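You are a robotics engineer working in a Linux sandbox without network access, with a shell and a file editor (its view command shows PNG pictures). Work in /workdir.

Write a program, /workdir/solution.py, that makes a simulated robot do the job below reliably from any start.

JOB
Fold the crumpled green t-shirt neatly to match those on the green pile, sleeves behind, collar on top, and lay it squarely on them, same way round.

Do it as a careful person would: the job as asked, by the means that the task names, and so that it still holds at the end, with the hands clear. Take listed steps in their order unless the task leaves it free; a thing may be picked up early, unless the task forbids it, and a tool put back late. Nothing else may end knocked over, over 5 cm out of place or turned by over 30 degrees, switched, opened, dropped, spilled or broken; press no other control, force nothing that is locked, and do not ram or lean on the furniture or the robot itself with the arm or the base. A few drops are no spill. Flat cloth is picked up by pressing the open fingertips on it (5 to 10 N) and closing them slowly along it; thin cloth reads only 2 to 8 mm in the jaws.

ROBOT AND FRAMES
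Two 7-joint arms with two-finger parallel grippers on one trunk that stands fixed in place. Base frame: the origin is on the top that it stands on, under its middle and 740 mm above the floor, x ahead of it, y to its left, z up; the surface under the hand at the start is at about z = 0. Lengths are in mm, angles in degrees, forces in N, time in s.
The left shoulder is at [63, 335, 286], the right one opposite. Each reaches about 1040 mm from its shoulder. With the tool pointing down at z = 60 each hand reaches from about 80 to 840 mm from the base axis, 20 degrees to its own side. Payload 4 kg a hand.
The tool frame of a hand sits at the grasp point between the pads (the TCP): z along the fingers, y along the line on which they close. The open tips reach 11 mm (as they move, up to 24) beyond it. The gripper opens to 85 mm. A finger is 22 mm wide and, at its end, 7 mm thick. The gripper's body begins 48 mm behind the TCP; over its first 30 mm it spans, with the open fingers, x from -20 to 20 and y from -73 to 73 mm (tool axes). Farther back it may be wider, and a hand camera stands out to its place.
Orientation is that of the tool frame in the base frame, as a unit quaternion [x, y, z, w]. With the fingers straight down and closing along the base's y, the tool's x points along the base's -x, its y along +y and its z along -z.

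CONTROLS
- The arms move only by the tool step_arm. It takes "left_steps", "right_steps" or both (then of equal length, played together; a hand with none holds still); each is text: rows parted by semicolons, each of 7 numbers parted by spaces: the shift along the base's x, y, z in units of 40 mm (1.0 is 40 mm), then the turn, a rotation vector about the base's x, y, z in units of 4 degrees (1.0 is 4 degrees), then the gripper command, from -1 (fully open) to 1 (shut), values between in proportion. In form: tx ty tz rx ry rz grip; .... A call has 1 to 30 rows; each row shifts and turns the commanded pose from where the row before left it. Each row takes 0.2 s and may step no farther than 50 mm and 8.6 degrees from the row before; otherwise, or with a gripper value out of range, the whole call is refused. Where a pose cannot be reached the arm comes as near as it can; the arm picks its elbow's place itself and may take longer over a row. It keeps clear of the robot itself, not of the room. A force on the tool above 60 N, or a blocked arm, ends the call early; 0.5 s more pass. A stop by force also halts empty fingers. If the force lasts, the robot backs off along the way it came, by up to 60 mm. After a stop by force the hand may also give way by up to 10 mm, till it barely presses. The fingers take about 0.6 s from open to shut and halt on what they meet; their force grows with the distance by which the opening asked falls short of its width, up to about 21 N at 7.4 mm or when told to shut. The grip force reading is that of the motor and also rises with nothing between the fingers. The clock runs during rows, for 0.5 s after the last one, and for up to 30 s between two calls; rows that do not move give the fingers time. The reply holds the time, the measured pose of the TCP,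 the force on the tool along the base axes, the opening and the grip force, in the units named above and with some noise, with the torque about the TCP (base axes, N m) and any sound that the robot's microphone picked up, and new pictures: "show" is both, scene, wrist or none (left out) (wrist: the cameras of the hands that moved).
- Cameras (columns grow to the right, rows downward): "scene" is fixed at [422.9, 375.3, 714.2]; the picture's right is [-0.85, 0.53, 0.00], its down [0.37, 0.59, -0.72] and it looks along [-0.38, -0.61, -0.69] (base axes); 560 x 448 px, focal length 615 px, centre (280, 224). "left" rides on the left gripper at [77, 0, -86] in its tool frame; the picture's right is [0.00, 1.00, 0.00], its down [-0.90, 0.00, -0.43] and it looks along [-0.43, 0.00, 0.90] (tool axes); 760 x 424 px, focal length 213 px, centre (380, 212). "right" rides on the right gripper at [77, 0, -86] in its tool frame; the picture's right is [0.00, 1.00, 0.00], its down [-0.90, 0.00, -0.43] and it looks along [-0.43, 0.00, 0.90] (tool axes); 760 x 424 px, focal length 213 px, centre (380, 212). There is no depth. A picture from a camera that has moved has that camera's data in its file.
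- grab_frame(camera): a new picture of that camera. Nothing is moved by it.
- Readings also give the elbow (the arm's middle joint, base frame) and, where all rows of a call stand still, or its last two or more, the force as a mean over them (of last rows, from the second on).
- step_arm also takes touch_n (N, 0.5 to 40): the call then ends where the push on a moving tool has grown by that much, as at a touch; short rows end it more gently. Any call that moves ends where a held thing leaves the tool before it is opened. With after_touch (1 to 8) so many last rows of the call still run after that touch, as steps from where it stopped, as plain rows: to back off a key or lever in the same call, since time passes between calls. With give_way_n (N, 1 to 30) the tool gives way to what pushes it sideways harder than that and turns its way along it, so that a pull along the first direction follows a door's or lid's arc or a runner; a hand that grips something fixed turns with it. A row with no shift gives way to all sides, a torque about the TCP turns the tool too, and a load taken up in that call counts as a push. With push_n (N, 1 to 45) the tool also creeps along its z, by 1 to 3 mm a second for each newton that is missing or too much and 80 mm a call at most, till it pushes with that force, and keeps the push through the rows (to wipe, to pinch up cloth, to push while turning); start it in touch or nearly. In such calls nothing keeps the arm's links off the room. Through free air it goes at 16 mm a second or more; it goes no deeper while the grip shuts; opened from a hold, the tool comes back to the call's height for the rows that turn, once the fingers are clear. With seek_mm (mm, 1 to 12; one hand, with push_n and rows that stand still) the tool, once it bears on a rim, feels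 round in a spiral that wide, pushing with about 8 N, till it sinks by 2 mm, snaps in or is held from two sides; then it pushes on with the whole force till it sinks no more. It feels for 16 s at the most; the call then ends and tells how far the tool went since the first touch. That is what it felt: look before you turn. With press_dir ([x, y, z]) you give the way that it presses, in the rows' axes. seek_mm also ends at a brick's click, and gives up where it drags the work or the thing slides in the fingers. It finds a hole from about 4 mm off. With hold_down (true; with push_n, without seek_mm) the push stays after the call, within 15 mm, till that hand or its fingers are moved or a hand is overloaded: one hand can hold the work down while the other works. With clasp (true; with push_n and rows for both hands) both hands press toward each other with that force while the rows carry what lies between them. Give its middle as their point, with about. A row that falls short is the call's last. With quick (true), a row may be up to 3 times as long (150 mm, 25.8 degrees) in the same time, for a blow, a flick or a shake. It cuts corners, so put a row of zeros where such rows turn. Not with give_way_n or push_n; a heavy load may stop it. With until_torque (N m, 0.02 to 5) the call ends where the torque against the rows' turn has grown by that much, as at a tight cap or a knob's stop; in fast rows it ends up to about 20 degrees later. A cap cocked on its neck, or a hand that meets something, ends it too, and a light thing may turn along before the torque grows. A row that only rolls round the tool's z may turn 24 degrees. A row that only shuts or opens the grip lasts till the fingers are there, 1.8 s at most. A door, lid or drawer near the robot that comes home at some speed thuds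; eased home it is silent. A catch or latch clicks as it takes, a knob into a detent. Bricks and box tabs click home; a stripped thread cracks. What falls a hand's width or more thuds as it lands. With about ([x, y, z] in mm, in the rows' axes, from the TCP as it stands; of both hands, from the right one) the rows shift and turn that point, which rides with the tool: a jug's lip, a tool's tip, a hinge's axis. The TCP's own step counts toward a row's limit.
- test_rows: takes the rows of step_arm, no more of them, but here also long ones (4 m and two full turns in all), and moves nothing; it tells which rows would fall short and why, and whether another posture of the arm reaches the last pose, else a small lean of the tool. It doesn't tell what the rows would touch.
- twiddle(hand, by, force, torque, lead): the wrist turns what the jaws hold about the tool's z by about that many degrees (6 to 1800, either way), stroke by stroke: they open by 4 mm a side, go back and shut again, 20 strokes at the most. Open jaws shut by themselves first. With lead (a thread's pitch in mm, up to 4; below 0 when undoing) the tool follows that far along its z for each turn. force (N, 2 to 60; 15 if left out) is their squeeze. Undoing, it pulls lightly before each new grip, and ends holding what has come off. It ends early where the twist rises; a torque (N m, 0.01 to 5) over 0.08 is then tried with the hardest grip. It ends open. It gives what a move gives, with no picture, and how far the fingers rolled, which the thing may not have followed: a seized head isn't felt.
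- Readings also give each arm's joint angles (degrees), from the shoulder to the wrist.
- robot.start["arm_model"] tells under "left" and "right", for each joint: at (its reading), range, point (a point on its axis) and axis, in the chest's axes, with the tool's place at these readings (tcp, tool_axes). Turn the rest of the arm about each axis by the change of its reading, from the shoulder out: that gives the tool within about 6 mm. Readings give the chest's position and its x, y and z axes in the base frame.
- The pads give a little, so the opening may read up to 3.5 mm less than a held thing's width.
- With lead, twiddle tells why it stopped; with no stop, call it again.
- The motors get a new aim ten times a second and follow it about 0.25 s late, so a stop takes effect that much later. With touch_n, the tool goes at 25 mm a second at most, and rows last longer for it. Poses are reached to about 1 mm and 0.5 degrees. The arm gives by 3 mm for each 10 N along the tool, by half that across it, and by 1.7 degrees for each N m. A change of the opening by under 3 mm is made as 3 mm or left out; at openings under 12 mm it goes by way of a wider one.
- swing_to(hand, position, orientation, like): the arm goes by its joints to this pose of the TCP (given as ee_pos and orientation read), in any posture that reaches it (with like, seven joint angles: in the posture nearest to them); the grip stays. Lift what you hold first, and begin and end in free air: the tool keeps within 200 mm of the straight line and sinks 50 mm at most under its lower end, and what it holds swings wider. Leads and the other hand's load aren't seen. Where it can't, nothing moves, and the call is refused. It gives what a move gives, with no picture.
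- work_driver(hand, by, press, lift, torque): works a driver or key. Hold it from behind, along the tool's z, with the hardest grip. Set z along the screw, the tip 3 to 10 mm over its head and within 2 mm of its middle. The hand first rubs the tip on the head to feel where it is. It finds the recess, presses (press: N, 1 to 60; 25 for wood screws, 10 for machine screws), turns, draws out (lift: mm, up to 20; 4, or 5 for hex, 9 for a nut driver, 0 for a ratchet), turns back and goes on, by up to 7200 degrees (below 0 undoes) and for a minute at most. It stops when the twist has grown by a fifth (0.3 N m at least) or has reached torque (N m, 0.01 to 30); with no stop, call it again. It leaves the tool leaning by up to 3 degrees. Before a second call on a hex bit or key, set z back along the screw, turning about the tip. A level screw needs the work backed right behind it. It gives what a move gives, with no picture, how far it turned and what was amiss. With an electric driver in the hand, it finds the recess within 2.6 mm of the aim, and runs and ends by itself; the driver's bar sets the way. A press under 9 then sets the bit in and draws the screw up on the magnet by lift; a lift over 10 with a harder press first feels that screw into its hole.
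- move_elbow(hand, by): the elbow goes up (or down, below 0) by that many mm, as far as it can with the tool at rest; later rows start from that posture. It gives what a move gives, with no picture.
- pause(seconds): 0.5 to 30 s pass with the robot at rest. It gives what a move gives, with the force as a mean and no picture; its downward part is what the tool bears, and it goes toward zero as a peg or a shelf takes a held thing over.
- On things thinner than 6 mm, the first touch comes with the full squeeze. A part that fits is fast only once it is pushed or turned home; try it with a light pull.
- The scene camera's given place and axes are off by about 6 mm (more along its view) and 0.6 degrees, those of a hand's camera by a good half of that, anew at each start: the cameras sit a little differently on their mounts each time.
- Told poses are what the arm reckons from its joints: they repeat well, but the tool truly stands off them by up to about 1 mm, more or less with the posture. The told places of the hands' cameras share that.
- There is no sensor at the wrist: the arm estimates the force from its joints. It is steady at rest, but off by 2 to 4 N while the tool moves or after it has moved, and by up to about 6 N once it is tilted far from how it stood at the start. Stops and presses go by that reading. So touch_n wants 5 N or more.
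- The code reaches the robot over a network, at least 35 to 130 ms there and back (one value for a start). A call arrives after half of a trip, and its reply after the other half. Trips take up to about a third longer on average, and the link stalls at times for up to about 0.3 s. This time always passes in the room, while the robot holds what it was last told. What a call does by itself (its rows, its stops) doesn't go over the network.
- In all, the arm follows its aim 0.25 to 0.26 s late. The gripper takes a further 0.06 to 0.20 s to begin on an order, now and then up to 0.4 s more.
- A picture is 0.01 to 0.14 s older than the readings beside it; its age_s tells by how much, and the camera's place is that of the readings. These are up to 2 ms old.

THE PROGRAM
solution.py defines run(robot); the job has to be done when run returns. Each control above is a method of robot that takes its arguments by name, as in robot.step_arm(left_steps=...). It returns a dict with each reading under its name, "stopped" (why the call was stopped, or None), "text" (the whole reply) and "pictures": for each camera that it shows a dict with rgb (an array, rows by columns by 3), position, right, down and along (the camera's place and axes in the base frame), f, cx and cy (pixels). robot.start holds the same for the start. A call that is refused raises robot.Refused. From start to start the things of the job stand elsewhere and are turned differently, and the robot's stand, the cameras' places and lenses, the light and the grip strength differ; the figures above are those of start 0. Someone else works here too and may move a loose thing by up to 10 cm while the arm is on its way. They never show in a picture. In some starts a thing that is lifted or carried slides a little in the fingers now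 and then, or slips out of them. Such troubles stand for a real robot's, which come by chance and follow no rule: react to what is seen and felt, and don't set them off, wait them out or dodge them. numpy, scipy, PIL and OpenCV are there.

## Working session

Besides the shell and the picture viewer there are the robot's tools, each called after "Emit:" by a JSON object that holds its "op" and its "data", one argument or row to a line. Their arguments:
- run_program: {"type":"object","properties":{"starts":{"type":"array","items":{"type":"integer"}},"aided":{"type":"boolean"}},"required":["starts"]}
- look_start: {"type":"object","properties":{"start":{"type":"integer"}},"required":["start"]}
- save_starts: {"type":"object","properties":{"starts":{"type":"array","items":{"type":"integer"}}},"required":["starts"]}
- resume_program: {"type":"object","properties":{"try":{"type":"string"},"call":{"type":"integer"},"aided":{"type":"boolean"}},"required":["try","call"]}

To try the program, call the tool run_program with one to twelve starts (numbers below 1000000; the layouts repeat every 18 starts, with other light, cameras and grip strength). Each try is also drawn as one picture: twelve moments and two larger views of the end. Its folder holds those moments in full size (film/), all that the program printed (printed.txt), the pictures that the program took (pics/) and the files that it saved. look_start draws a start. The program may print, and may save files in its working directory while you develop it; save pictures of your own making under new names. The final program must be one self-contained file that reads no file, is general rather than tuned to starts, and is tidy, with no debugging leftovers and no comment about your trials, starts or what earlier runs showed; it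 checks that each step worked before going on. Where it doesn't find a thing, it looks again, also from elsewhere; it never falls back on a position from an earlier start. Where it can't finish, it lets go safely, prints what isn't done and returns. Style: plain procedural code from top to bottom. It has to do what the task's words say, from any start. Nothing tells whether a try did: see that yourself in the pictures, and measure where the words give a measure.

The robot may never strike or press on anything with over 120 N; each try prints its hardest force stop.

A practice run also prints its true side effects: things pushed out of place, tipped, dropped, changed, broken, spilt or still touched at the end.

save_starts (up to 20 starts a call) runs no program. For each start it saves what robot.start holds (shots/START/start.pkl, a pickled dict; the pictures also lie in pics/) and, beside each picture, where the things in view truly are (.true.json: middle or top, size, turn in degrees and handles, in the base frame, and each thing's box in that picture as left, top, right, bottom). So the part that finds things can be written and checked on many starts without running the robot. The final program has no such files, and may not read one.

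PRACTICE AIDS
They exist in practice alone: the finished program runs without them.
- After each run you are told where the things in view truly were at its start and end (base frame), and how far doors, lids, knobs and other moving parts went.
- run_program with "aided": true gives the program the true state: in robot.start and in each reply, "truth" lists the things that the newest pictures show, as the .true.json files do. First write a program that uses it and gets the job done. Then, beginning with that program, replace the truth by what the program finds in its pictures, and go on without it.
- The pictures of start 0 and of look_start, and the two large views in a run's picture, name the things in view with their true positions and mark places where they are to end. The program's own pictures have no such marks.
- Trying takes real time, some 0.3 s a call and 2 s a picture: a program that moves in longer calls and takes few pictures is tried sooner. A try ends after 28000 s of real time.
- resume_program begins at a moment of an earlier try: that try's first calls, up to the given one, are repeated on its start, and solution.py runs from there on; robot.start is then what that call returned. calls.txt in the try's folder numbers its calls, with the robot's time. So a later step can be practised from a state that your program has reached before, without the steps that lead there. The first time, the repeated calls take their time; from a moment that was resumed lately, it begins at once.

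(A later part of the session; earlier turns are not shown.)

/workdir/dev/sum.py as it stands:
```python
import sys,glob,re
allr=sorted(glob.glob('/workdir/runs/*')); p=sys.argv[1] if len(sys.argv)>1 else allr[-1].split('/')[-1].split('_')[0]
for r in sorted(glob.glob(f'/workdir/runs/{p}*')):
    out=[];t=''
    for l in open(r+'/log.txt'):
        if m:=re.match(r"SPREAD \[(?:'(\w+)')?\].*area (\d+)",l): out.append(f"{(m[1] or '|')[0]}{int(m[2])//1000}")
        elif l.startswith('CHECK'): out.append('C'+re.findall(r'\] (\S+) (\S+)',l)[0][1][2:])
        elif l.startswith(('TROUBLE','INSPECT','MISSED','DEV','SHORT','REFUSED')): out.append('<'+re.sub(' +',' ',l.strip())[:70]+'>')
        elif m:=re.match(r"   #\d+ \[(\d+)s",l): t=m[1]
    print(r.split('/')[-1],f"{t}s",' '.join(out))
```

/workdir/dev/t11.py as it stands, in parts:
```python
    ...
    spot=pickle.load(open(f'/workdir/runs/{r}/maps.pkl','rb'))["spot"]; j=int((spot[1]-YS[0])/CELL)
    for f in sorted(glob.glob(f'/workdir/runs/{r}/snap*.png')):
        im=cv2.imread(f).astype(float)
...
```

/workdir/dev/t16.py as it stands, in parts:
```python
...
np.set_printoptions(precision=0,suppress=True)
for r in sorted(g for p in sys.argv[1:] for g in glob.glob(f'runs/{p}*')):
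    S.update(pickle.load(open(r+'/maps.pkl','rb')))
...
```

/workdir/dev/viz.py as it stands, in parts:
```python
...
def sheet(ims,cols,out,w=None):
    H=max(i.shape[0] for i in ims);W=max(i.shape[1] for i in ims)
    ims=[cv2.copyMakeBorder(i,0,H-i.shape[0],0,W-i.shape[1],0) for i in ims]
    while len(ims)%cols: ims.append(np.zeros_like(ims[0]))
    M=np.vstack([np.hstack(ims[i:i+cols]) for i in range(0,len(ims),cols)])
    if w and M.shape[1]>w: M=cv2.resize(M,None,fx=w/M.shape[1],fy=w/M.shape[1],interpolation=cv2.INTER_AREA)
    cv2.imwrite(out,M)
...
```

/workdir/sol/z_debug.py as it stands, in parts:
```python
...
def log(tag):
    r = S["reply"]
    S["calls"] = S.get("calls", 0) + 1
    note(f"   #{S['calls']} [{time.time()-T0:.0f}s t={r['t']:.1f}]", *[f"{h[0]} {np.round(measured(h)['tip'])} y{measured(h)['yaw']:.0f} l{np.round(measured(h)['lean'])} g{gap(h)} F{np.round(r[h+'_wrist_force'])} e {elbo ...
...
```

Emit:
{"op": "run_program", "data": {
  "starts": [108,109,110,111,112,113,114,115,120,123,124,125],
  "aided": true
}}

```text
start 108: the program ran to its end; ended at 1011 s after 357 calls; force stops 0; side effects: none; picture: runs/066_start108/film.png
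truly, at the start (base frame, mm): green t-shirt middle [295.0, -144.0, 22.0], its own corners (two of the hem, then the upper outer ends) [[233.0, -182.0, 17.0], [240.0, -151.0, 2.0], [294.0, -173.0, 1.0], [255.0, -35.0, 1.0]], the middle of its top edge [331.0, -133.0, 4.0], 23% lying open; folded green t-shirt middle [284.0, -482.0, 51.0], turned -90.0 degrees; folded green t-shirt middle [279.0, -481.0, 30.0], turned -89.0 degrees; folded purple t-shirt middle [554.0, -346.0, 30.0], turned -89.0 degrees; folded green t-shirt middle [285.0, -487.0, 10.0], turned -91.0 degrees; folded purple t-shirt middle [560.0, -352.0, 10.0], turned -91.0 degrees; peg basket middle [575.0, 210.0, 25.0], turned -90.0 degrees
truly, at the end (base frame, mm): green t-shirt middle [325.0, -73.0, 7.0], its own corners (two of the hem, then the upper outer ends) [[439.0, -80.0, 11.0], [270.0, -302.0, 7.0], [474.0, -194.0, 1.0], [263.0, 156.0, 11.0]], the middle of its top edge [406.0, 33.0, 2.0], 57% lying open; folded purple t-shirt middle [554.0, -346.0, 30.0], turned -89.0 degrees
Starting over: the shirt could not be spread
DEV: cut off

start 109: the program ran to its end; ended at 1041 s after 364 calls; force stops 0; side effects: none; picture: runs/066_start109/film.png
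truly, at the start (base frame, mm): green t-shirt middle [280.0, -36.0, 22.0], its own corners (two of the hem, then the upper outer ends) [[221.0, -77.0, 17.0], [226.0, -46.0, 2.0], [281.0, -64.0, 1.0], [234.0, 71.0, 1.0]], the middle of its top edge [316.0, -22.0, 4.0], 23% lying open; folded green t-shirt middle [284.0, -432.0, 51.0], turned -90.0 degrees; folded purple t-shirt middle [554.0, -296.0, 30.0], turned -89.0 degrees; folded green t-shirt middle [279.0, -431.0, 30.0], turned -89.0 degrees; folded green t-shirt middle [285.0, -437.0, 10.0], turned -91.0 degrees; folded purple t-shirt middle [560.0, -302.0, 10.0], turned -91.0 degrees; peg basket middle [575.0, 260.0, 25.0], turned -90.0 degrees
truly, at the end (base frame, mm): green t-shirt middle [301.0, -26.0, 7.0], its own corners (two of the hem, then the upper outer ends) [[463.0, 119.0, 2.0], [474.0, -171.0, 2.0], [252.0, -222.0, 9.0], [244.0, 191.0, 15.0]], the middle of its top edge [303.0, -6.0, 6.0], 66% lying open; folded purple t-shirt middle [554.0, -296.0, 30.0], turned -89.0 degrees
Starting over: the shirt could not be spread
DEV: cut off

start 110: the program ran to its end; ended at 994 s after 331 calls; force stops 0; side effects: none; picture: runs/066_start110/film.png
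truly, at the start (base frame, mm): green t-shirt middle [335.0, -83.0, 22.0], its own corners (two of the hem, then the upper outer ends) [[295.0, -144.0, 17.0], [288.0, -113.0, 2.0], [347.0, -110.0, 1.0], [252.0, -1.0, 1.0]], the middle of its top edge [363.0, -57.0, 4.0], 23% lying open; folded purple t-shirt middle [604.0, -246.0, 30.0], turned -89.0 degrees; folded green t-shirt middle [334.0, -382.0, 51.0], turned -90.0 degrees; folded purple t-shirt middle [610.0, -252.0, 10.0], turned -91.0 degrees; folded green t-shirt middle [329.0, -381.0, 30.0], turned -89.0 degrees; folded green t-shirt middle [335.0, -387.0, 10.0], turned -91.0 degrees; peg basket middle [625.0, 310.0, 25.0], turned -90.0 degrees
truly, at the end (base frame, mm): green t-shirt middle [374.0, 74.0, 11.0], its own corners (two of the hem, then the upper outer ends) [[342.0, 116.0, 1.0], [386.0, -113.0, 2.0], [371.0, -130.0, 15.0], [389.0, 313.0, 14.0]], the middle of its top edge [454.0, 86.0, 24.0], 43% lying open; folded purple t-shirt middle [604.0, -246.0, 30.0], turned -89.0 degrees
Starting over: the shirt does not lie face up on the pile
DEV: cut off

start 111: the program ran to its end; ended at 367 s after 127 calls; force stops 0; side effects: none; picture: runs/066_start111/film.png
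truly, at the start (base frame, mm): green t-shirt middle [262.0, 4.0, 22.0], its own corners (two of the hem, then the upper outer ends) [[230.0, -61.0, 17.0], [219.0, -31.0, 2.0], [277.0, -21.0, 1.0], [170.0, 75.0, 1.0]], the middle of its top edge [287.0, 33.0, 4.0], 23% lying open; peg basket middle [575.0, 360.0, 25.0], turned -90.0 degrees; folded purple t-shirt middle [554.0, -196.0, 30.0], turned -89.0 degrees; guest tray middle [305.0, 580.0, 13.0], turned -90.0 degrees; folded green t-shirt middle [284.0, -332.0, 51.0], turned -90.0 degrees; folded purple t-shirt middle [560.0, -202.0, 10.0], turned -91.0 degrees; folded green t-shirt middle [279.0, -331.0, 30.0], turned -89.0 degrees; folded green t-shirt middle [285.0, -337.0, 10.0], turned -91.0 degrees
truly, at the end (base frame, mm): green t-shirt middle [269.0, -329.0, 72.0], its own corners (two of the hem, then the upper outer ends) [[352.0, -297.0, 71.0], [356.0, -378.0, 71.0], [300.0, -305.0, 68.0], [289.0, -377.0, 76.0]], the middle of its top edge [367.0, -328.0, 66.0], 29% lying open; folded green t-shirt middle [284.0, -332.0, 51.0], turned -90.0 degrees; folded green t-shirt middle [279.0, -331.0, 30.0], turned -89.0 degrees; folded purple t-shirt middle [554.0, -196.0, 30.0], turned -89.0 degrees; folded green t-shirt middle [285.0, -337.0, 10.0], turned -91.0 degrees; folded purple t-shirt middle [560.0, -202.0, 10.0], turned -91.0 degrees; peg basket middle [575.0, 360.0, 25.0], turned -90.0 degrees; guest tray middle [305.0, 580.0, 13.0], turned -90.0 degrees
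The shirt is folded and lies on the pile.

start 112: the program ran to its end; ended at 381 s after 167 calls; force stops 0; side effects: none; picture: runs/066_start112/film.png
truly, at the start (base frame, mm): green t-shirt middle [207.0, -274.0, 22.0], its own corners (two of the hem, then the upper outer ends) [[143.0, -309.0, 17.0], [152.0, -278.0, 2.0], [205.0, -303.0, 1.0], [174.0, -163.0, 1.0]], the middle of its top edge [245.0, -265.0, 4.0], 23% lying open; folded purple t-shirt middle [554.0, -496.0, 30.0], turned -89.0 degrees; folded purple t-shirt middle [560.0, -502.0, 10.0], turned -91.0 degrees; folded green t-shirt middle [284.0, -632.0, 51.0], turned -90.0 degrees; folded green t-shirt middle [279.0, -631.0, 30.0], turned -89.0 degrees; folded green t-shirt middle [285.0, -637.0, 10.0], turned -91.0 degrees; peg basket middle [575.0, 60.0, 25.0], turned -90.0 degrees
truly, at the end (base frame, mm): green t-shirt middle [289.0, -632.0, 77.0], its own corners (two of the hem, then the upper outer ends) [[365.0, -590.0, 72.0], [369.0, -676.0, 73.0], [322.0, -615.0, 69.0], [318.0, -657.0, 72.0]], the middle of its top edge [383.0, -619.0, 62.0], 26% lying open; folded green t-shirt middle [284.0, -632.0, 51.0], turned -90.0 degrees; folded purple t-shirt middle [554.0, -496.0, 30.0], turned -89.0 degrees; folded green t-shirt middle [279.0, -631.0, 30.0], turned -89.0 degrees; folded purple t-shirt middle [560.0, -502.0, 10.0], turned -91.0 degrees; folded green t-shirt middle [285.0, -637.0, 10.0], turned -91.0 degrees; guest tray middle [305.0, 280.0, 13.0], turned -90.0 degrees; guest soap middle [315.0, 492.0, 26.0], turned -94.0 degrees; guest soap middle [225.0, 460.0, 26.0], turned -99.0 degrees; guest soap middle [225.0, 524.0, 26.0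], turned -89.0 degrees; guest soap middle [315.0, 556.0, 26.0], turned -84.0 degrees; guest soap middle [225.0, 588.0, 26.0], turned -79.0 degrees
The shirt is folded and lies on the pile.

start 113: the program ran to its end; ended at 1082 s after 370 calls; force stops 0; side effects: none; picture: runs/066_start113/film.png
truly, at the start (base frame, mm): green t-shirt middle [321.0, -30.0, 22.0], its own corners (two of the hem, then the upper outer ends) [[254.0, -58.0, 17.0], [266.0, -28.0, 2.0], [316.0, -59.0, 1.0], [298.0, 84.0, 1.0]], the middle of its top edge [359.0, -25.0, 4.0], 24% lying open; folded purple t-shirt middle [604.0, -246.0, 30.0], turned -89.0 degrees; folded purple t-shirt middle [610.0, -252.0, 10.0], turned -91.0 degrees; folded green t-shirt middle [334.0, -382.0, 51.0], turned -90.0 degrees; folded green t-shirt middle [329.0, -381.0, 30.0], turned -89.0 degrees; folded green t-shirt middle [335.0, -387.0, 10.0], turned -91.0 degrees; peg basket middle [625.0, 310.0, 25.0], turned -90.0 degrees
truly, at the end (base frame, mm): green t-shirt middle [332.0, -386.0, 73.0], its own corners (two of the hem, then the upper outer ends) [[414.0, -355.0, 70.0], [409.0, -418.0, 73.0], [351.0, -358.0, 70.0], [349.0, -412.0, 72.0]], the middle of its top edge [421.0, -385.0, 69.0], 27% lying open; folded green t-shirt middle [334.0, -382.0, 51.0], turned -90.0 degrees; folded purple t-shirt middle [604.0, -248.0, 30.0], turned -89.0 degrees; folded green t-shirt middle [329.0, -381.0, 30.0], turned -89.0 degrees; folded green t-shirt middle [335.0, -387.0, 10.0], turned -91.0 degrees; folded purple t-shirt middle [610.0, -253.0, 10.0], turned -92.0 degrees; peg basket middle [625.0, 310.0, 25.0], turned -90.0 degrees; guest tray middle [355.0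, 530.0, 13.0], turned -90.0 degrees
Starting over: the shirt could not be spread
Starting over: the hands cannot reach the edge that is to be folded
The shirt is folded and lies on the pile.

start 114: the program ran to its end; ended at 584 s after 190 calls; force stops 0; side effects: none; picture: runs/066_start114/film.png
truly, at the start (base frame, mm): green t-shirt middle [335.0, -158.0, 22.0], its own corners (two of the hem, then the upper outer ends) [[285.0, -211.0, 17.0], [284.0, -179.0, 2.0], [342.0, -186.0, 1.0], [267.0, -63.0, 1.0]], the middle of its top edge [367.0, -137.0, 4.0], 24% lying open; folded green t-shirt middle [334.0, -482.0, 51.0], turned -90.0 degrees; folded green t-shirt middle [329.0, -481.0, 30.0], turned -89.0 degrees; folded green t-shirt middle [335.0, -487.0, 10.0], turned -91.0 degrees; folded purple t-shirt middle [604.0, -346.0, 30.0], turned -89.0 degrees; folded purple t-shirt middle [610.0, -352.0, 10.0], turned -91.0 degrees; peg basket middle [625.0, 210.0, 25.0], turned -90.0 degrees
truly, at the end (base frame, mm): green t-shirt middle [336.0, -481.0, 74.0], its own corners (two of the hem, then the upper outer ends) [[422.0, -449.0, 71.0], [425.0, -498.0, 70.0], [344.0, -449.0, 66.0], [344.0, -532.0, 74.0]], the middle of its top edge [425.0, -477.0, 67.0], 26% lying open; folded green t-shirt middle [334.0, -482.0, 51.0], turned -90.0 degrees; folded purple t-shirt middle [604.0, -346.0, 30.0], turned -89.0 degrees; folded green t-shirt middle [329.0, -481.0, 30.0], turned -89.0 degrees; folded green t-shirt middle [335.0, -487.0, 10.0], turned -91.0 degrees; folded purple t-shirt middle [610.0, -352.0, 10.0], turned -91.0 degrees; guest tray middle [355.0, 430.0, 13.0], turned -90.0 degrees; peg basket middle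 [625.0, 210.0, 25.0], turned -90.0 degrees; guest soap middle [365.0, 642.0, 26.0], turned -94.0 degrees; guest soap middle [275.0, 610.0, 26.0], turned -99.0 degrees
The shirt is folded and lies on the pile.

start 115: the program ran to its end; ended at 1002 s after 345 calls; force stops 0; side effects: none; picture: runs/066_start115/film.png
truly, at the start (base frame, mm): green t-shirt middle [235.0, -288.0, 22.0], its own corners (two of the hem, then the upper outer ends) [[192.0, -347.0, 17.0], [186.0, -315.0, 2.0], [245.0, -315.0, 1.0], [157.0, -202.0, 1.0]], the middle of its top edge [264.0, -264.0, 4.0], 23% lying open; peg basket middle [575.0, 60.0, 25.0], turned -90.0 degrees; folded purple t-shirt middle [554.0, -496.0, 30.0], turned -89.0 degrees; folded purple t-shirt middle [560.0, -502.0, 10.0], turned -91.0 degrees; folded green t-shirt middle [284.0, -632.0, 51.0], turned -90.0 degrees; folded green t-shirt middle [279.0, -631.0, 30.0], turned -89.0 degrees; folded green t-shirt middle [285.0, -637.0, 10.0], turned -91.0 degrees
truly, at the end (base frame, mm): green t-shirt middle [279.0, -631.0, 75.0], its own corners (two of the hem, then the upper outer ends) [[364.0, -601.0, 71.0], [364.0, -671.0, 72.0], [299.0, -625.0, 66.0], [313.0, -666.0, 73.0]], the middle of its top edge [363.0, -631.0, 77.0], 25% lying open; folded green t-shirt middle [284.0, -632.0, 51.0], turned -90.0 degrees; folded green t-shirt middle [279.0, -631.0, 30.0], turned -89.0 degrees; folded purple t-shirt middle [554.0, -496.0, 30.0], turned -89.0 degrees; folded green t-shirt middle [285.0, -637.0, 10.0], turned -91.0 degrees; folded purple t-shirt middle [560.0, -502.0, 10.0], turned -91.0 degrees; guest tray middle [305.0, 280.0, 13.0], turned -90.0 degrees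; guest soap middle [315.0, 492.0, 26.0], turned -94.0 degrees; guest soap middle [225.0, 460.0, 26.0], turned -99.0 degrees; guest soap middle [225.0, 524.0, 26.0], turned -89.0 degrees; guest soap middle [315.0, 556.0, 26.0], turned -84.0 degrees; guest soap middle [225.0, 588.0, 26.0], turned -79.0 degrees
Starting over: the hands cannot both reach the pile
Starting over: the hands cannot both reach the pile
The shirt is folded and lies on the pile.

start 120: the program ran to its end; ended at 609 s after 222 calls; force stops 0; side effects: none; picture: runs/066_start120/film.png
truly, at the start (base frame, mm): green t-shirt middle [209.0, 19.0, 22.0], its own corners (two of the hem, then the upper outer ends) [[149.0, -22.0, 17.0], [155.0, 10.0, 2.0], [210.0, -10.0, 1.0], [165.0, 127.0, 1.0]], the middle of its top edge [245.0, 31.0, 4.0], 24% lying open; peg basket middle [575.0, 410.0, 25.0], turned -90.0 degrees; folded purple t-shirt middle [554.0, -146.0, 30.0], turned -89.0 degrees; folded purple t-shirt middle [560.0, -152.0, 10.0], turned -91.0 degrees; guest tray middle [305.0, 630.0, 13.0], turned -90.0 degrees; folded green t-shirt middle [284.0, -282.0, 51.0], turned -90.0 degrees; folded green t-shirt middle [279.0, -281.0, 30.0], turned -89.0 degrees; folded green t-shirt middle [285.0, -287.0, 10.0], turned -91.0 degrees
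truly, at the end (base frame, mm): green t-shirt middle [277.0, -287.0, 73.0], its own corners (two of the hem, then the upper outer ends) [[358.0, -233.0, 72.0], [350.0, -332.0, 68.0], [306.0, -270.0, 70.0], [300.0, -321.0, 71.0]], the middle of its top edge [373.0, -268.0, 68.0], 28% lying open; folded green t-shirt middle [284.0, -282.0, 51.0], turned -90.0 degrees; folded purple t-shirt middle [554.0, -146.0, 30.0], turned -89.0 degrees; folded green t-shirt middle [279.0, -281.0, 30.0], turned -89.0 degrees; folded green t-shirt middle [285.0, -287.0, 10.0], turned -91.0 degrees; folded purple t-shirt middle [560.0, -152.0, 10.0], turned -91.0 degrees; peg basket middle [575.0, 410.0, 25.0], turned -90.0 degrees; guest tray middle [305.0, 630.0, 13.0], turned -90.0 degrees
The shirt is folded and lies on the pile.

start 123: the program ran to its end; ended at 483 s after 169 calls; force stops 0; side effects: none; picture: runs/066_start123/film.png
truly, at the start (base frame, mm): green t-shirt middle [295.0, -155.0, 22.0], its own corners (two of the hem, then the upper outer ends) [[245.0, -207.0, 17.0], [244.0, -175.0, 2.0], [302.0, -183.0, 1.0], [228.0, -59.0, 1.0]], the middle of its top edge [327.0, -134.0, 4.0], 23% lying open; folded green t-shirt middle [284.0, -482.0, 51.0], turned -90.0 degrees; folded green t-shirt middle [279.0, -481.0, 30.0], turned -89.0 degrees; folded purple t-shirt middle [554.0, -346.0, 30.0], turned -89.0 degrees; folded green t-shirt middle [285.0, -487.0, 10.0], turned -91.0 degrees; folded purple t-shirt middle [560.0, -352.0, 10.0], turned -91.0 degrees; peg basket middle [575.0, 210.0, 25.0], turned -90.0 degrees
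truly, at the end (base frame, mm): green t-shirt middle [291.0, -478.0, 73.0], its own corners (two of the hem, then the upper outer ends) [[372.0, -453.0, 70.0], [361.0, -531.0, 69.0], [316.0, -508.0, 66.0], [318.0, -509.0, 81.0]], the middle of its top edge [380.0, -486.0, 69.0], 27% lying open; folded green t-shirt middle [284.0, -482.0, 51.0], turned -90.0 degrees; folded purple t-shirt middle [554.0, -346.0, 30.0], turned -89.0 degrees; folded green t-shirt middle [279.0, -481.0, 30.0], turned -89.0 degrees; folded purple t-shirt middle [560.0, -352.0, 10.0], turned -91.0 degrees; folded green t-shirt middle [285.0, -487.0, 10.0], turned -91.0 degrees; guest tray middle [305.0, 430.0, 13.0], turned -90.0 degrees; peg basket middle [575.0, 210.0, 25.0], turned -90.0 degrees; guest soap middle [225.0, 610.0, 26.0], turned -99.0 degrees; guest soap middle [315.0, 642.0, 26.0], turned -94.0 degrees
The shirt is folded and lies on the pile.

start 124: the program ran to its end; ended at 595 s after 197 calls; force stops 0; side effects: none; picture: runs/066_start124/film.png
truly, at the start (base frame, mm): green t-shirt middle [330.0, -210.0, 22.0], its own corners (two of the hem, then the upper outer ends) [[267.0, -248.0, 17.0], [275.0, -216.0, 2.0], [329.0, -239.0, 1.0], [291.0, -100.0, 1.0]], the middle of its top edge [366.0, -200.0, 4.0], 23% lying open; folded green t-shirt middle [334.0, -582.0, 51.0], turned -90.0 degrees; folded green t-shirt middle [329.0, -581.0, 30.0], turned -89.0 degrees; folded purple t-shirt middle [604.0, -446.0, 30.0], turned -89.0 degrees; folded green t-shirt middle [335.0, -587.0, 10.0], turned -91.0 degrees; folded purple t-shirt middle [610.0, -452.0, 10.0], turned -91.0 degrees; peg basket middle [625.0, 110.0, 25.0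], turned -90.0 degrees
truly, at the end (base frame, mm): green t-shirt middle [338.0, -585.0, 75.0], its own corners (two of the hem, then the upper outer ends) [[429.0, -548.0, 70.0], [409.0, -617.0, 74.0], [355.0, -560.0, 81.0], [381.0, -614.0, 76.0]], the middle of its top edge [405.0, -586.0, 67.0], 25% lying open; folded green t-shirt middle [334.0, -582.0, 51.0], turned -90.0 degrees; folded purple t-shirt middle [604.0, -446.0, 30.0], turned -89.0 degrees; folded green t-shirt middle [329.0, -581.0, 30.0], turned -89.0 degrees; folded green t-shirt middle [335.0, -587.0, 10.0], turned -91.0 degrees; folded purple t-shirt middle [610.0, -452.0, 10.0], turned -91.0 degrees; guest tray middle [355.0, 330.0, 13.0], turned -90.0 degrees; guest soap middle [365.0, 542.0, 26.0], turned -94.0 degrees; guest soap middle [275.0, 510.0, 26.0], turned -99.0 degrees; guest soap middle [365.0, 606.0, 26.0], turned -84.0 degrees; guest soap middle [275.0, 574.0, 26.0], turned -89.0 degrees; peg basket middle [625.0, 110.0, 25.0], turned -90.0 degrees
The shirt is folded and lies on the pile.

start 125: the program ran to its end; ended at 1019 s after 345 calls; force stops 0; side effects: none; picture: runs/066_start125/film.png
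truly, at the start (base frame, mm): green t-shirt middle [343.0, -76.0, 22.0], its own corners (two of the hem, then the upper outer ends) [[286.0, -119.0, 17.0], [290.0, -88.0, 2.0], [346.0, -104.0, 1.0], [293.0, 30.0, 1.0]], the middle of its top edge [379.0, -61.0, 4.0], 23% lying open; folded green t-shirt middle [334.0, -482.0, 51.0], turned -90.0 degrees; folded purple t-shirt middle [604.0, -346.0, 30.0], turned -89.0 degrees; folded green t-shirt middle [329.0, -481.0, 30.0], turned -89.0 degrees; folded green t-shirt middle [335.0, -487.0, 10.0], turned -91.0 degrees; folded purple t-shirt middle [610.0, -352.0, 10.0], turned -91.0 degrees; peg basket middle [625.0, 210.0, 25.0], turned -90.0 degrees
truly, at the end (base frame, mm): green t-shirt middle [328.0, -489.0, 73.0], its own corners (two of the hem, then the upper outer ends) [[413.0, -465.0, 70.0], [417.0, -526.0, 71.0], [349.0, -460.0, 70.0], [324.0, -527.0, 74.0]], the middle of its top edge [419.0, -486.0, 68.0], 28% lying open; folded green t-shirt middle [334.0, -482.0, 51.0], turned -90.0 degrees; folded purple t-shirt middle [604.0, -346.0, 30.0], turned -89.0 degrees; folded green t-shirt middle [329.0, -481.0, 30.0], turned -89.0 degrees; folded purple t-shirt middle [610.0, -352.0, 10.0], turned -91.0 degrees; folded green t-shirt middle [335.0, -487.0, 10.0], turned -91.0 degrees; guest tray middle [355.0, 430.0, 13.0], turned -90.0 degrees; peg basket middle [625.0, 210.0, 25.0], turned -90.0 degrees; guest soap middle [365.0, 642.0, 26.0], turned -94.0 degrees; guest soap middle [275.0, 610.0, 26.0], turned -99.0 degrees
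Starting over: a side fold did not come out right
The shirt is folded and lies on the pile.
```

```bash
cd /workdir; python3 dev/sum.py 066; grep BASKET runs/066*/log.txt; python3 dev/ends.py 066
```

```text
066_start108 3611s |23 d38 d37 o43 d42 d38 o86 d37 o59 o71 o51 d33 d32 o58 o68 h101 <TROUBLE the shirt could not be spread> |101 s95 h104 s90 h103 s92 h104 o53 o69 h100 s93 h102 s98 h102 s95 h106
066_start109 3681s |23 d49 d45 o34 d34 d41 o61 o74 h106 s96 h106 s98 h109 s99 h108 o59 o75 h107 <TROUBLE the shirt could not be spread> |107 s99 h109 s100 h109 s98 h107 o100 h109 s98 h109 s99 h109 s103 h110 o57
066_start110 3640s |25 d41 d40 o65 o75 h107 d47 o88 h111 s89 h112 s101 h111 s96 h112 C895 C965 C915 C908 <INSPECT 76 52 10 536> <TROUBLE the shirt does not lie face up on the pile> |32 d42 d53 o60 o44 d31 d39 <MISSED NIP ['right'] [0.0]> o62 o73 h103
066_start111 1369s |25 d52 d47 o79 h103 s95 h114 C934 C939 C929 C943 C95 <INSPECT 77 54 548 531 overhang 13 shift [ 3. -9.] creased 0.0>
066_start112 1582s |26 d47 d44 o81 h111 s106 h116 <REFUSED it found no way there; nothing moved> C934 <REFUSED it found no way there; nothing moved> C969 <MISSED NIP ['right'] [1.7]> <REFUSED it found no way there; nothing moved> C944 <REFUSED it found no way there; nothing moved> <REFUSED it found no way there; nothing moved> C943 <REFUSED it found no way there; nothing moved> C934 <INSPECT 92 56 493 531 overhang 9 shift [-15. -19.2] creased 0.0>
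066_start113 3876s |25 d39 d39 o81 h111 s103 h115 s101 h115 s100 h116 o63 o77 h107 s106 h112 s95 h112 <TROUBLE the shirt could not be spread> |112 s99 h113 C931 C949 <TROUBLE the hands cannot reach the edge that is to be folded> |64 d35 d40 o59 o75 h106 s100 h111 s103 h114 C926 C954 C924 C94 <INSPECT 83 58 534 546 overhang 14 shift [-8.8 3.2] creased 0.0>
066_start114 2239s |26 d37 d39 o87 o67 o80 h111 d48 o80 s78 h112 s103 h118 C94 C937 C94 C937 <INSPECT 92 66 464 484 overhang 7 shift [-6.8 -4.1] creased 0.0>
066_start115 3333s |25 d41 d46 o72 o77 h108 s101 h114 C939 C967 C952 C95 C959 <TROUBLE the hands cannot both reach the pile> |34 d35 d50 s82 h113 C924 C94 C942 C955 C959 <TROUBLE the hands cannot both reach the pile> |34 d41 d64 o73 o78 h107 s96 h111 C907 C92 C919 C914 C918 <INSPECT 83 48 528 531 overhang 1 shift [-1.8 -8.8] creased 0.0>
066_start120 2281s |28 d45 d62 o60 o65 o79 h106 d54 o67 o77 h108 s90 h110 s104 h113 C913 C95 C95 C949 C949 <INSPECT 84 56 504 534 overhang 9 shift [ -5.4 -12.1] creased 0.0>
066_start123 1927s |26 d36 d37 o68 o78 h108 d45 o78 o82 h111 C901 C965 C955 C941 C958 <INSPECT 93 62 533 546 overhang 11 shift [-20.3 -10.6] creased 0.0>
066_start124 2395s |25 d47 d44 o56 o70 o81 h102 d54 o66 o79 h108 s98 h114 C926 C939 C957 C944 C943 <INSPECT 88 53 493 541 overhang 9 shift [-17.9 -0.9] creased 0.0>
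066_start125 3506s |24 d46 d64 o64 o76 h110 d44 o80 s75 h104 s100 h115 C852 <TROUBLE a side fold did not come out right> |79 o56 o73 o55 d41 d52 o40 d45 d45 o62 o78 h111 s96 h114 <MISSED NIP ['left'] [0.0]> C946 C917 C895 C886 <INSPECT 86 59 498 485 overhang 11 shift [-2.5 3.3] creased 0.0>
```

View /workdir/v/a.png

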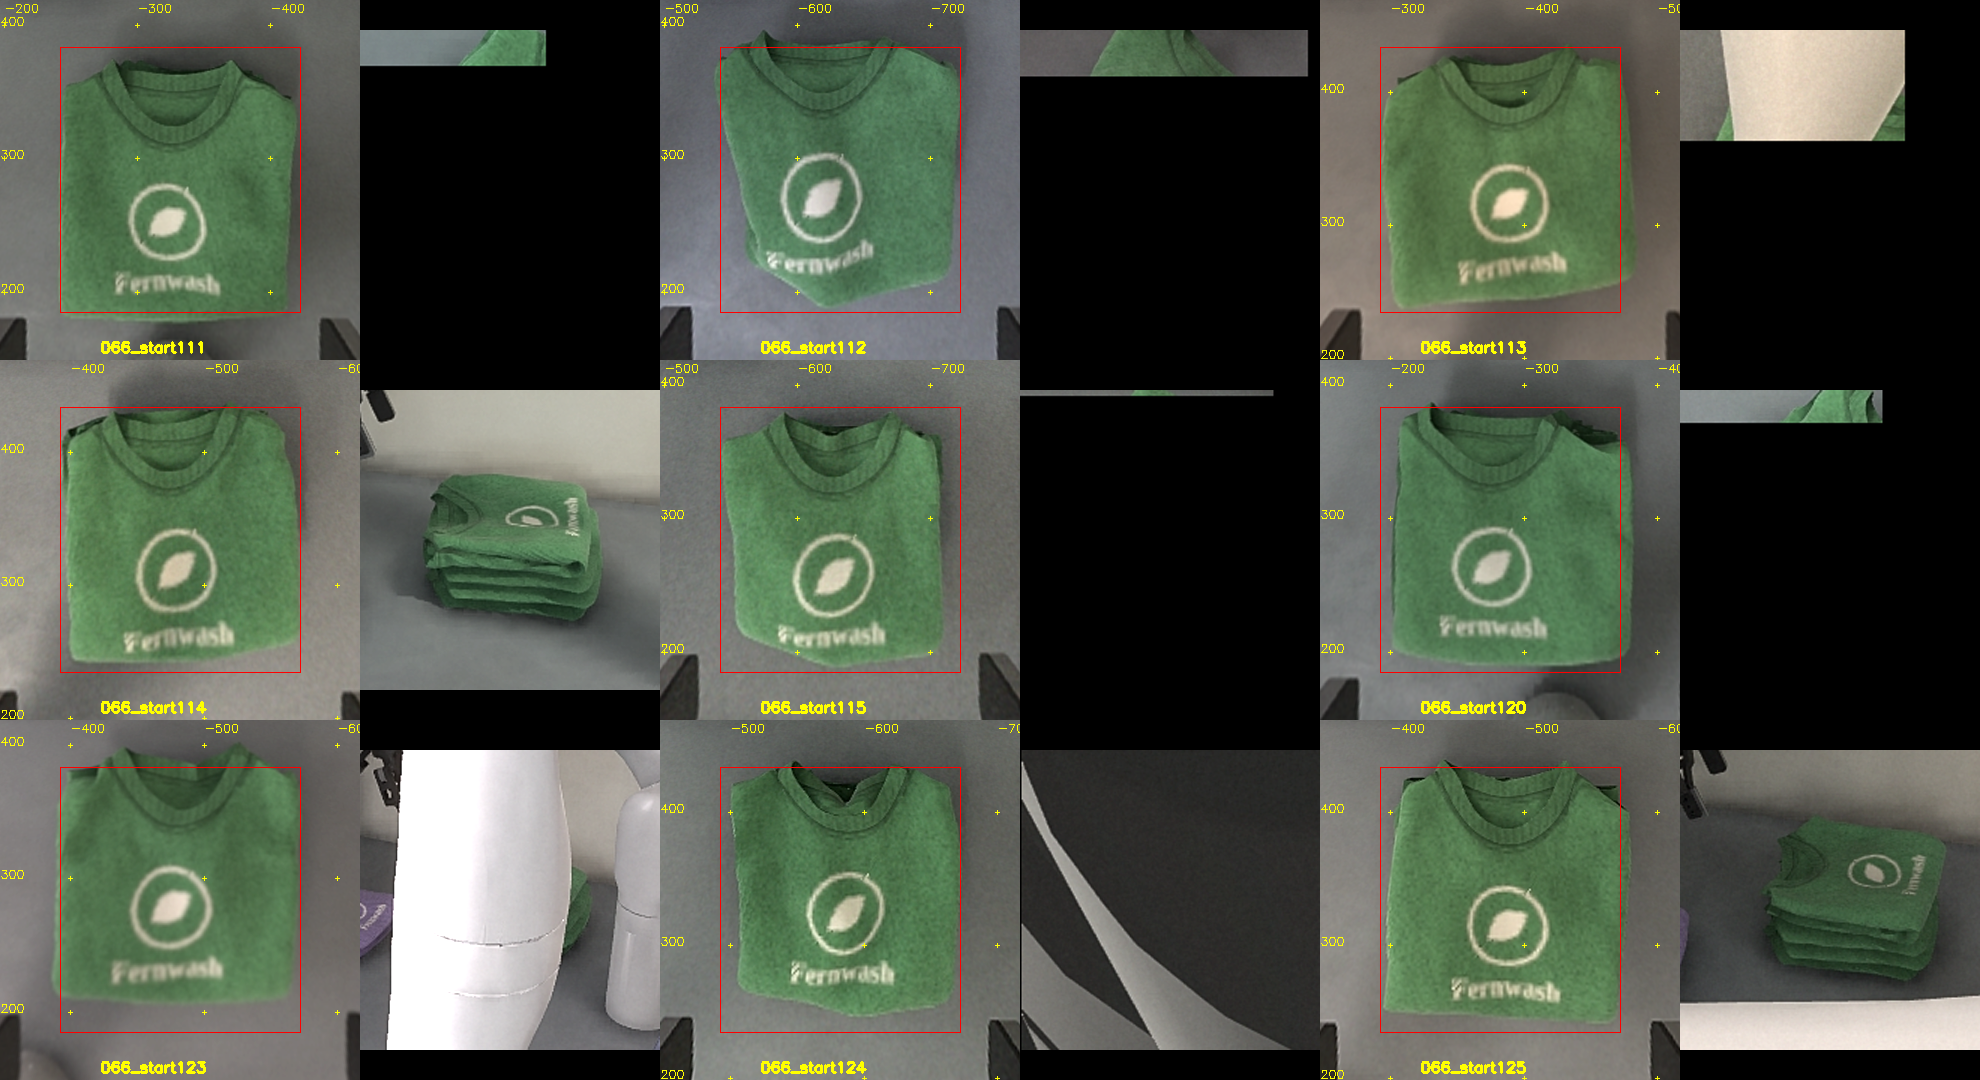

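```bash
cd /workdir; for s in 108 109 113 110; do echo == $s; grep -A3 "SPREAD \['hem" runs/066_start$s/log.txt | grep -E "^   flat" | sed 's/\[[^]]*\] \[[^]]*\]$//' | cut -c1-70 | tr '\n' ' ' | sed 's/   flat? /\n/g'; echo; done; cat > dev/hems.py <<'E'
import sys,re; sys.path.insert(0,'dev')
from viz import *
ims=[]
for r in sorted(g for p in sys.argv[1:] for g in glob.glob(f'runs/{p}*')):
    L=open(r+'/log.txt').read().split('\n')
    fs=sorted(glob.glob(r+'/snap*.png')); n=0; got=[]
    for i,l in enumerate(L):
        if l.startswith(('pile ','SPREAD','CHECK','INSPECT')):
            n+=1
            if l.startswith("SPREAD ['hem") and L[i+1].startswith('   flat?') and any(x.startswith('   up False') for x in L[i+1:i+4]):
                im=cv2.imread(fs[n-1])[40:300,70:350]
                im=cv2.resize(im,None,fx=1.4,fy=1.4,interpolation=cv2.INTER_CUBIC)
                cv2.putText(im,f"{r.split('start')[1]} #{n} {L[i+2][8:] if L[i+2].startswith('   flat ') else 'off'}",(4,20),0,.6,(0,255,255),2); got.append(im)
    ims+=got[:4] if len(got)<5 else [got[k] for k in np.linspace(0,len(got)-1,4).astype(int)]
sheet(ims,5,'v/a.png',1960)
E
python3 dev/hems.py 066
```

```text
== 108

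0.8554428668018932 [ -0.9 -11.1] 196.9867685267078     flat 0.855 0.73 334 
0.884597204402728 [  0.5 -10.4] 204.7205497326587     flat 0.885 0.92 363 
0.876541958160127 [-1.6 -1.5] 204.35913002524714     flat 0.877 0.9 359 
0.8852586410784877 [ 3.1 -0.1] 208.31886766676425     flat 0.885 0.88 360 
0.8474009524774546 [1.3 2.4] 199.95044133632356     flat 0.847 0.92 354 
0.8688630053497663 [-2.9  9.4] 208.70681284890452     flat 0.869 0.96 360 
0.8688685304756432 [-4.1 10.7] 206.18639080430015     flat 0.869 0.94 356 
0.9003138393007796 [ 1.7 -0.5] 211.7342917290697     flat 0.9 0.98 363 
== 109

0.8994530353163617 [-1.5 -2.6] 204.2338693212536     flat 0.899 0.94 366 
0.8992727887705056 [-7.4 -5.1] 205.09886606178296     flat 0.899 0.94 355 
0.9208031044373207 [-0.2  4.5] 209.3514120831563     flat 0.921 0.87 369 
0.9175950307204105 [-2.9  2.5] 210.1974462578603     flat 0.918 0.88 366 
0.9067058346839546 [-5.8 -1.6] 205.36076958737368     flat 0.907 0.96 360 
0.9263310712718188 [2.3 2. ] 213.92380223453733     flat 0.926 0.98 368 
0.9202741946376713 [-0.1  0.7] 215.20797275071496     flat 0.92 0.98 366 
0.9115878378378378 [-8.   1.7] 219.59441448819243     flat 0.912 0.98 359 
0.9266138855054811 [0.3 2.6] 214.7984121791439     flat 0.927 0.98 366 
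0.9281516011349817 [-1.8  9.6] 221.67201997240232     flat 0.928 1.0 365 
0.9239637568463047 [-2.9  6.6] 217.42203123258662     flat 0.924 1.0 365 
0.929833451572582 [-6.1 -0.5] 221.39559870088158     flat 0.93 1.0 363 
== 113

0.9333288550028549 [-0.7 -6.1] 217.44097041238317     flat 0.933 0.65 342 
0.9567661624949806 [ 0.4 -5.2] 216.2677259303654     flat 0.957 0.85 376 
0.9569179229480737 [ 1.4 -2.4] 219.8220015204663     flat 0.957 0.81 374 
0.9594454651745449 [5.5 0.2] 221.45885568505133     flat 0.959 0.85 374 
0.896749714592707 [ 3.6 -7.9] 204.64229683055152     flat 0.897 0.65 344 
0.9349424284131727 [4.9 4.7] 209.42474526681747     flat 0.935 0.85 372 
0.9415495084387477 [ 5.6 -5.5] 213.02382316427276     flat 0.942 0.79 372 
0.9471653807447166 [ 43.8 -27.9] 214.33954288609345     flat 0.947 0.87 376 
0.8944139163267371 [ 43.  -34.7] 198.49703321293126  
0.9355489773950484 [-0.2 -4.4] 212.3337924683012     flat 0.936 0.83 369 
0.9440286038895943 [ 4.7 -8.5] 208.8016931642964     flat 0.944 0.87 372 
== 110

0.9385932391897812 [-2.6 -3.9] 216.25670312581366     flat 0.939 1.0 370 
0.9441431122191153 [-0.5 -8.6] 221.119780300238     flat 0.944 1.0 370 
0.9375063133438837 [-5.5  7.9] 208.27559362501435     flat 0.938 1.0 367 
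0.9448538070724404 [1.2 7.7] 213.49671494104618     flat 0.945 1.0 374 
```

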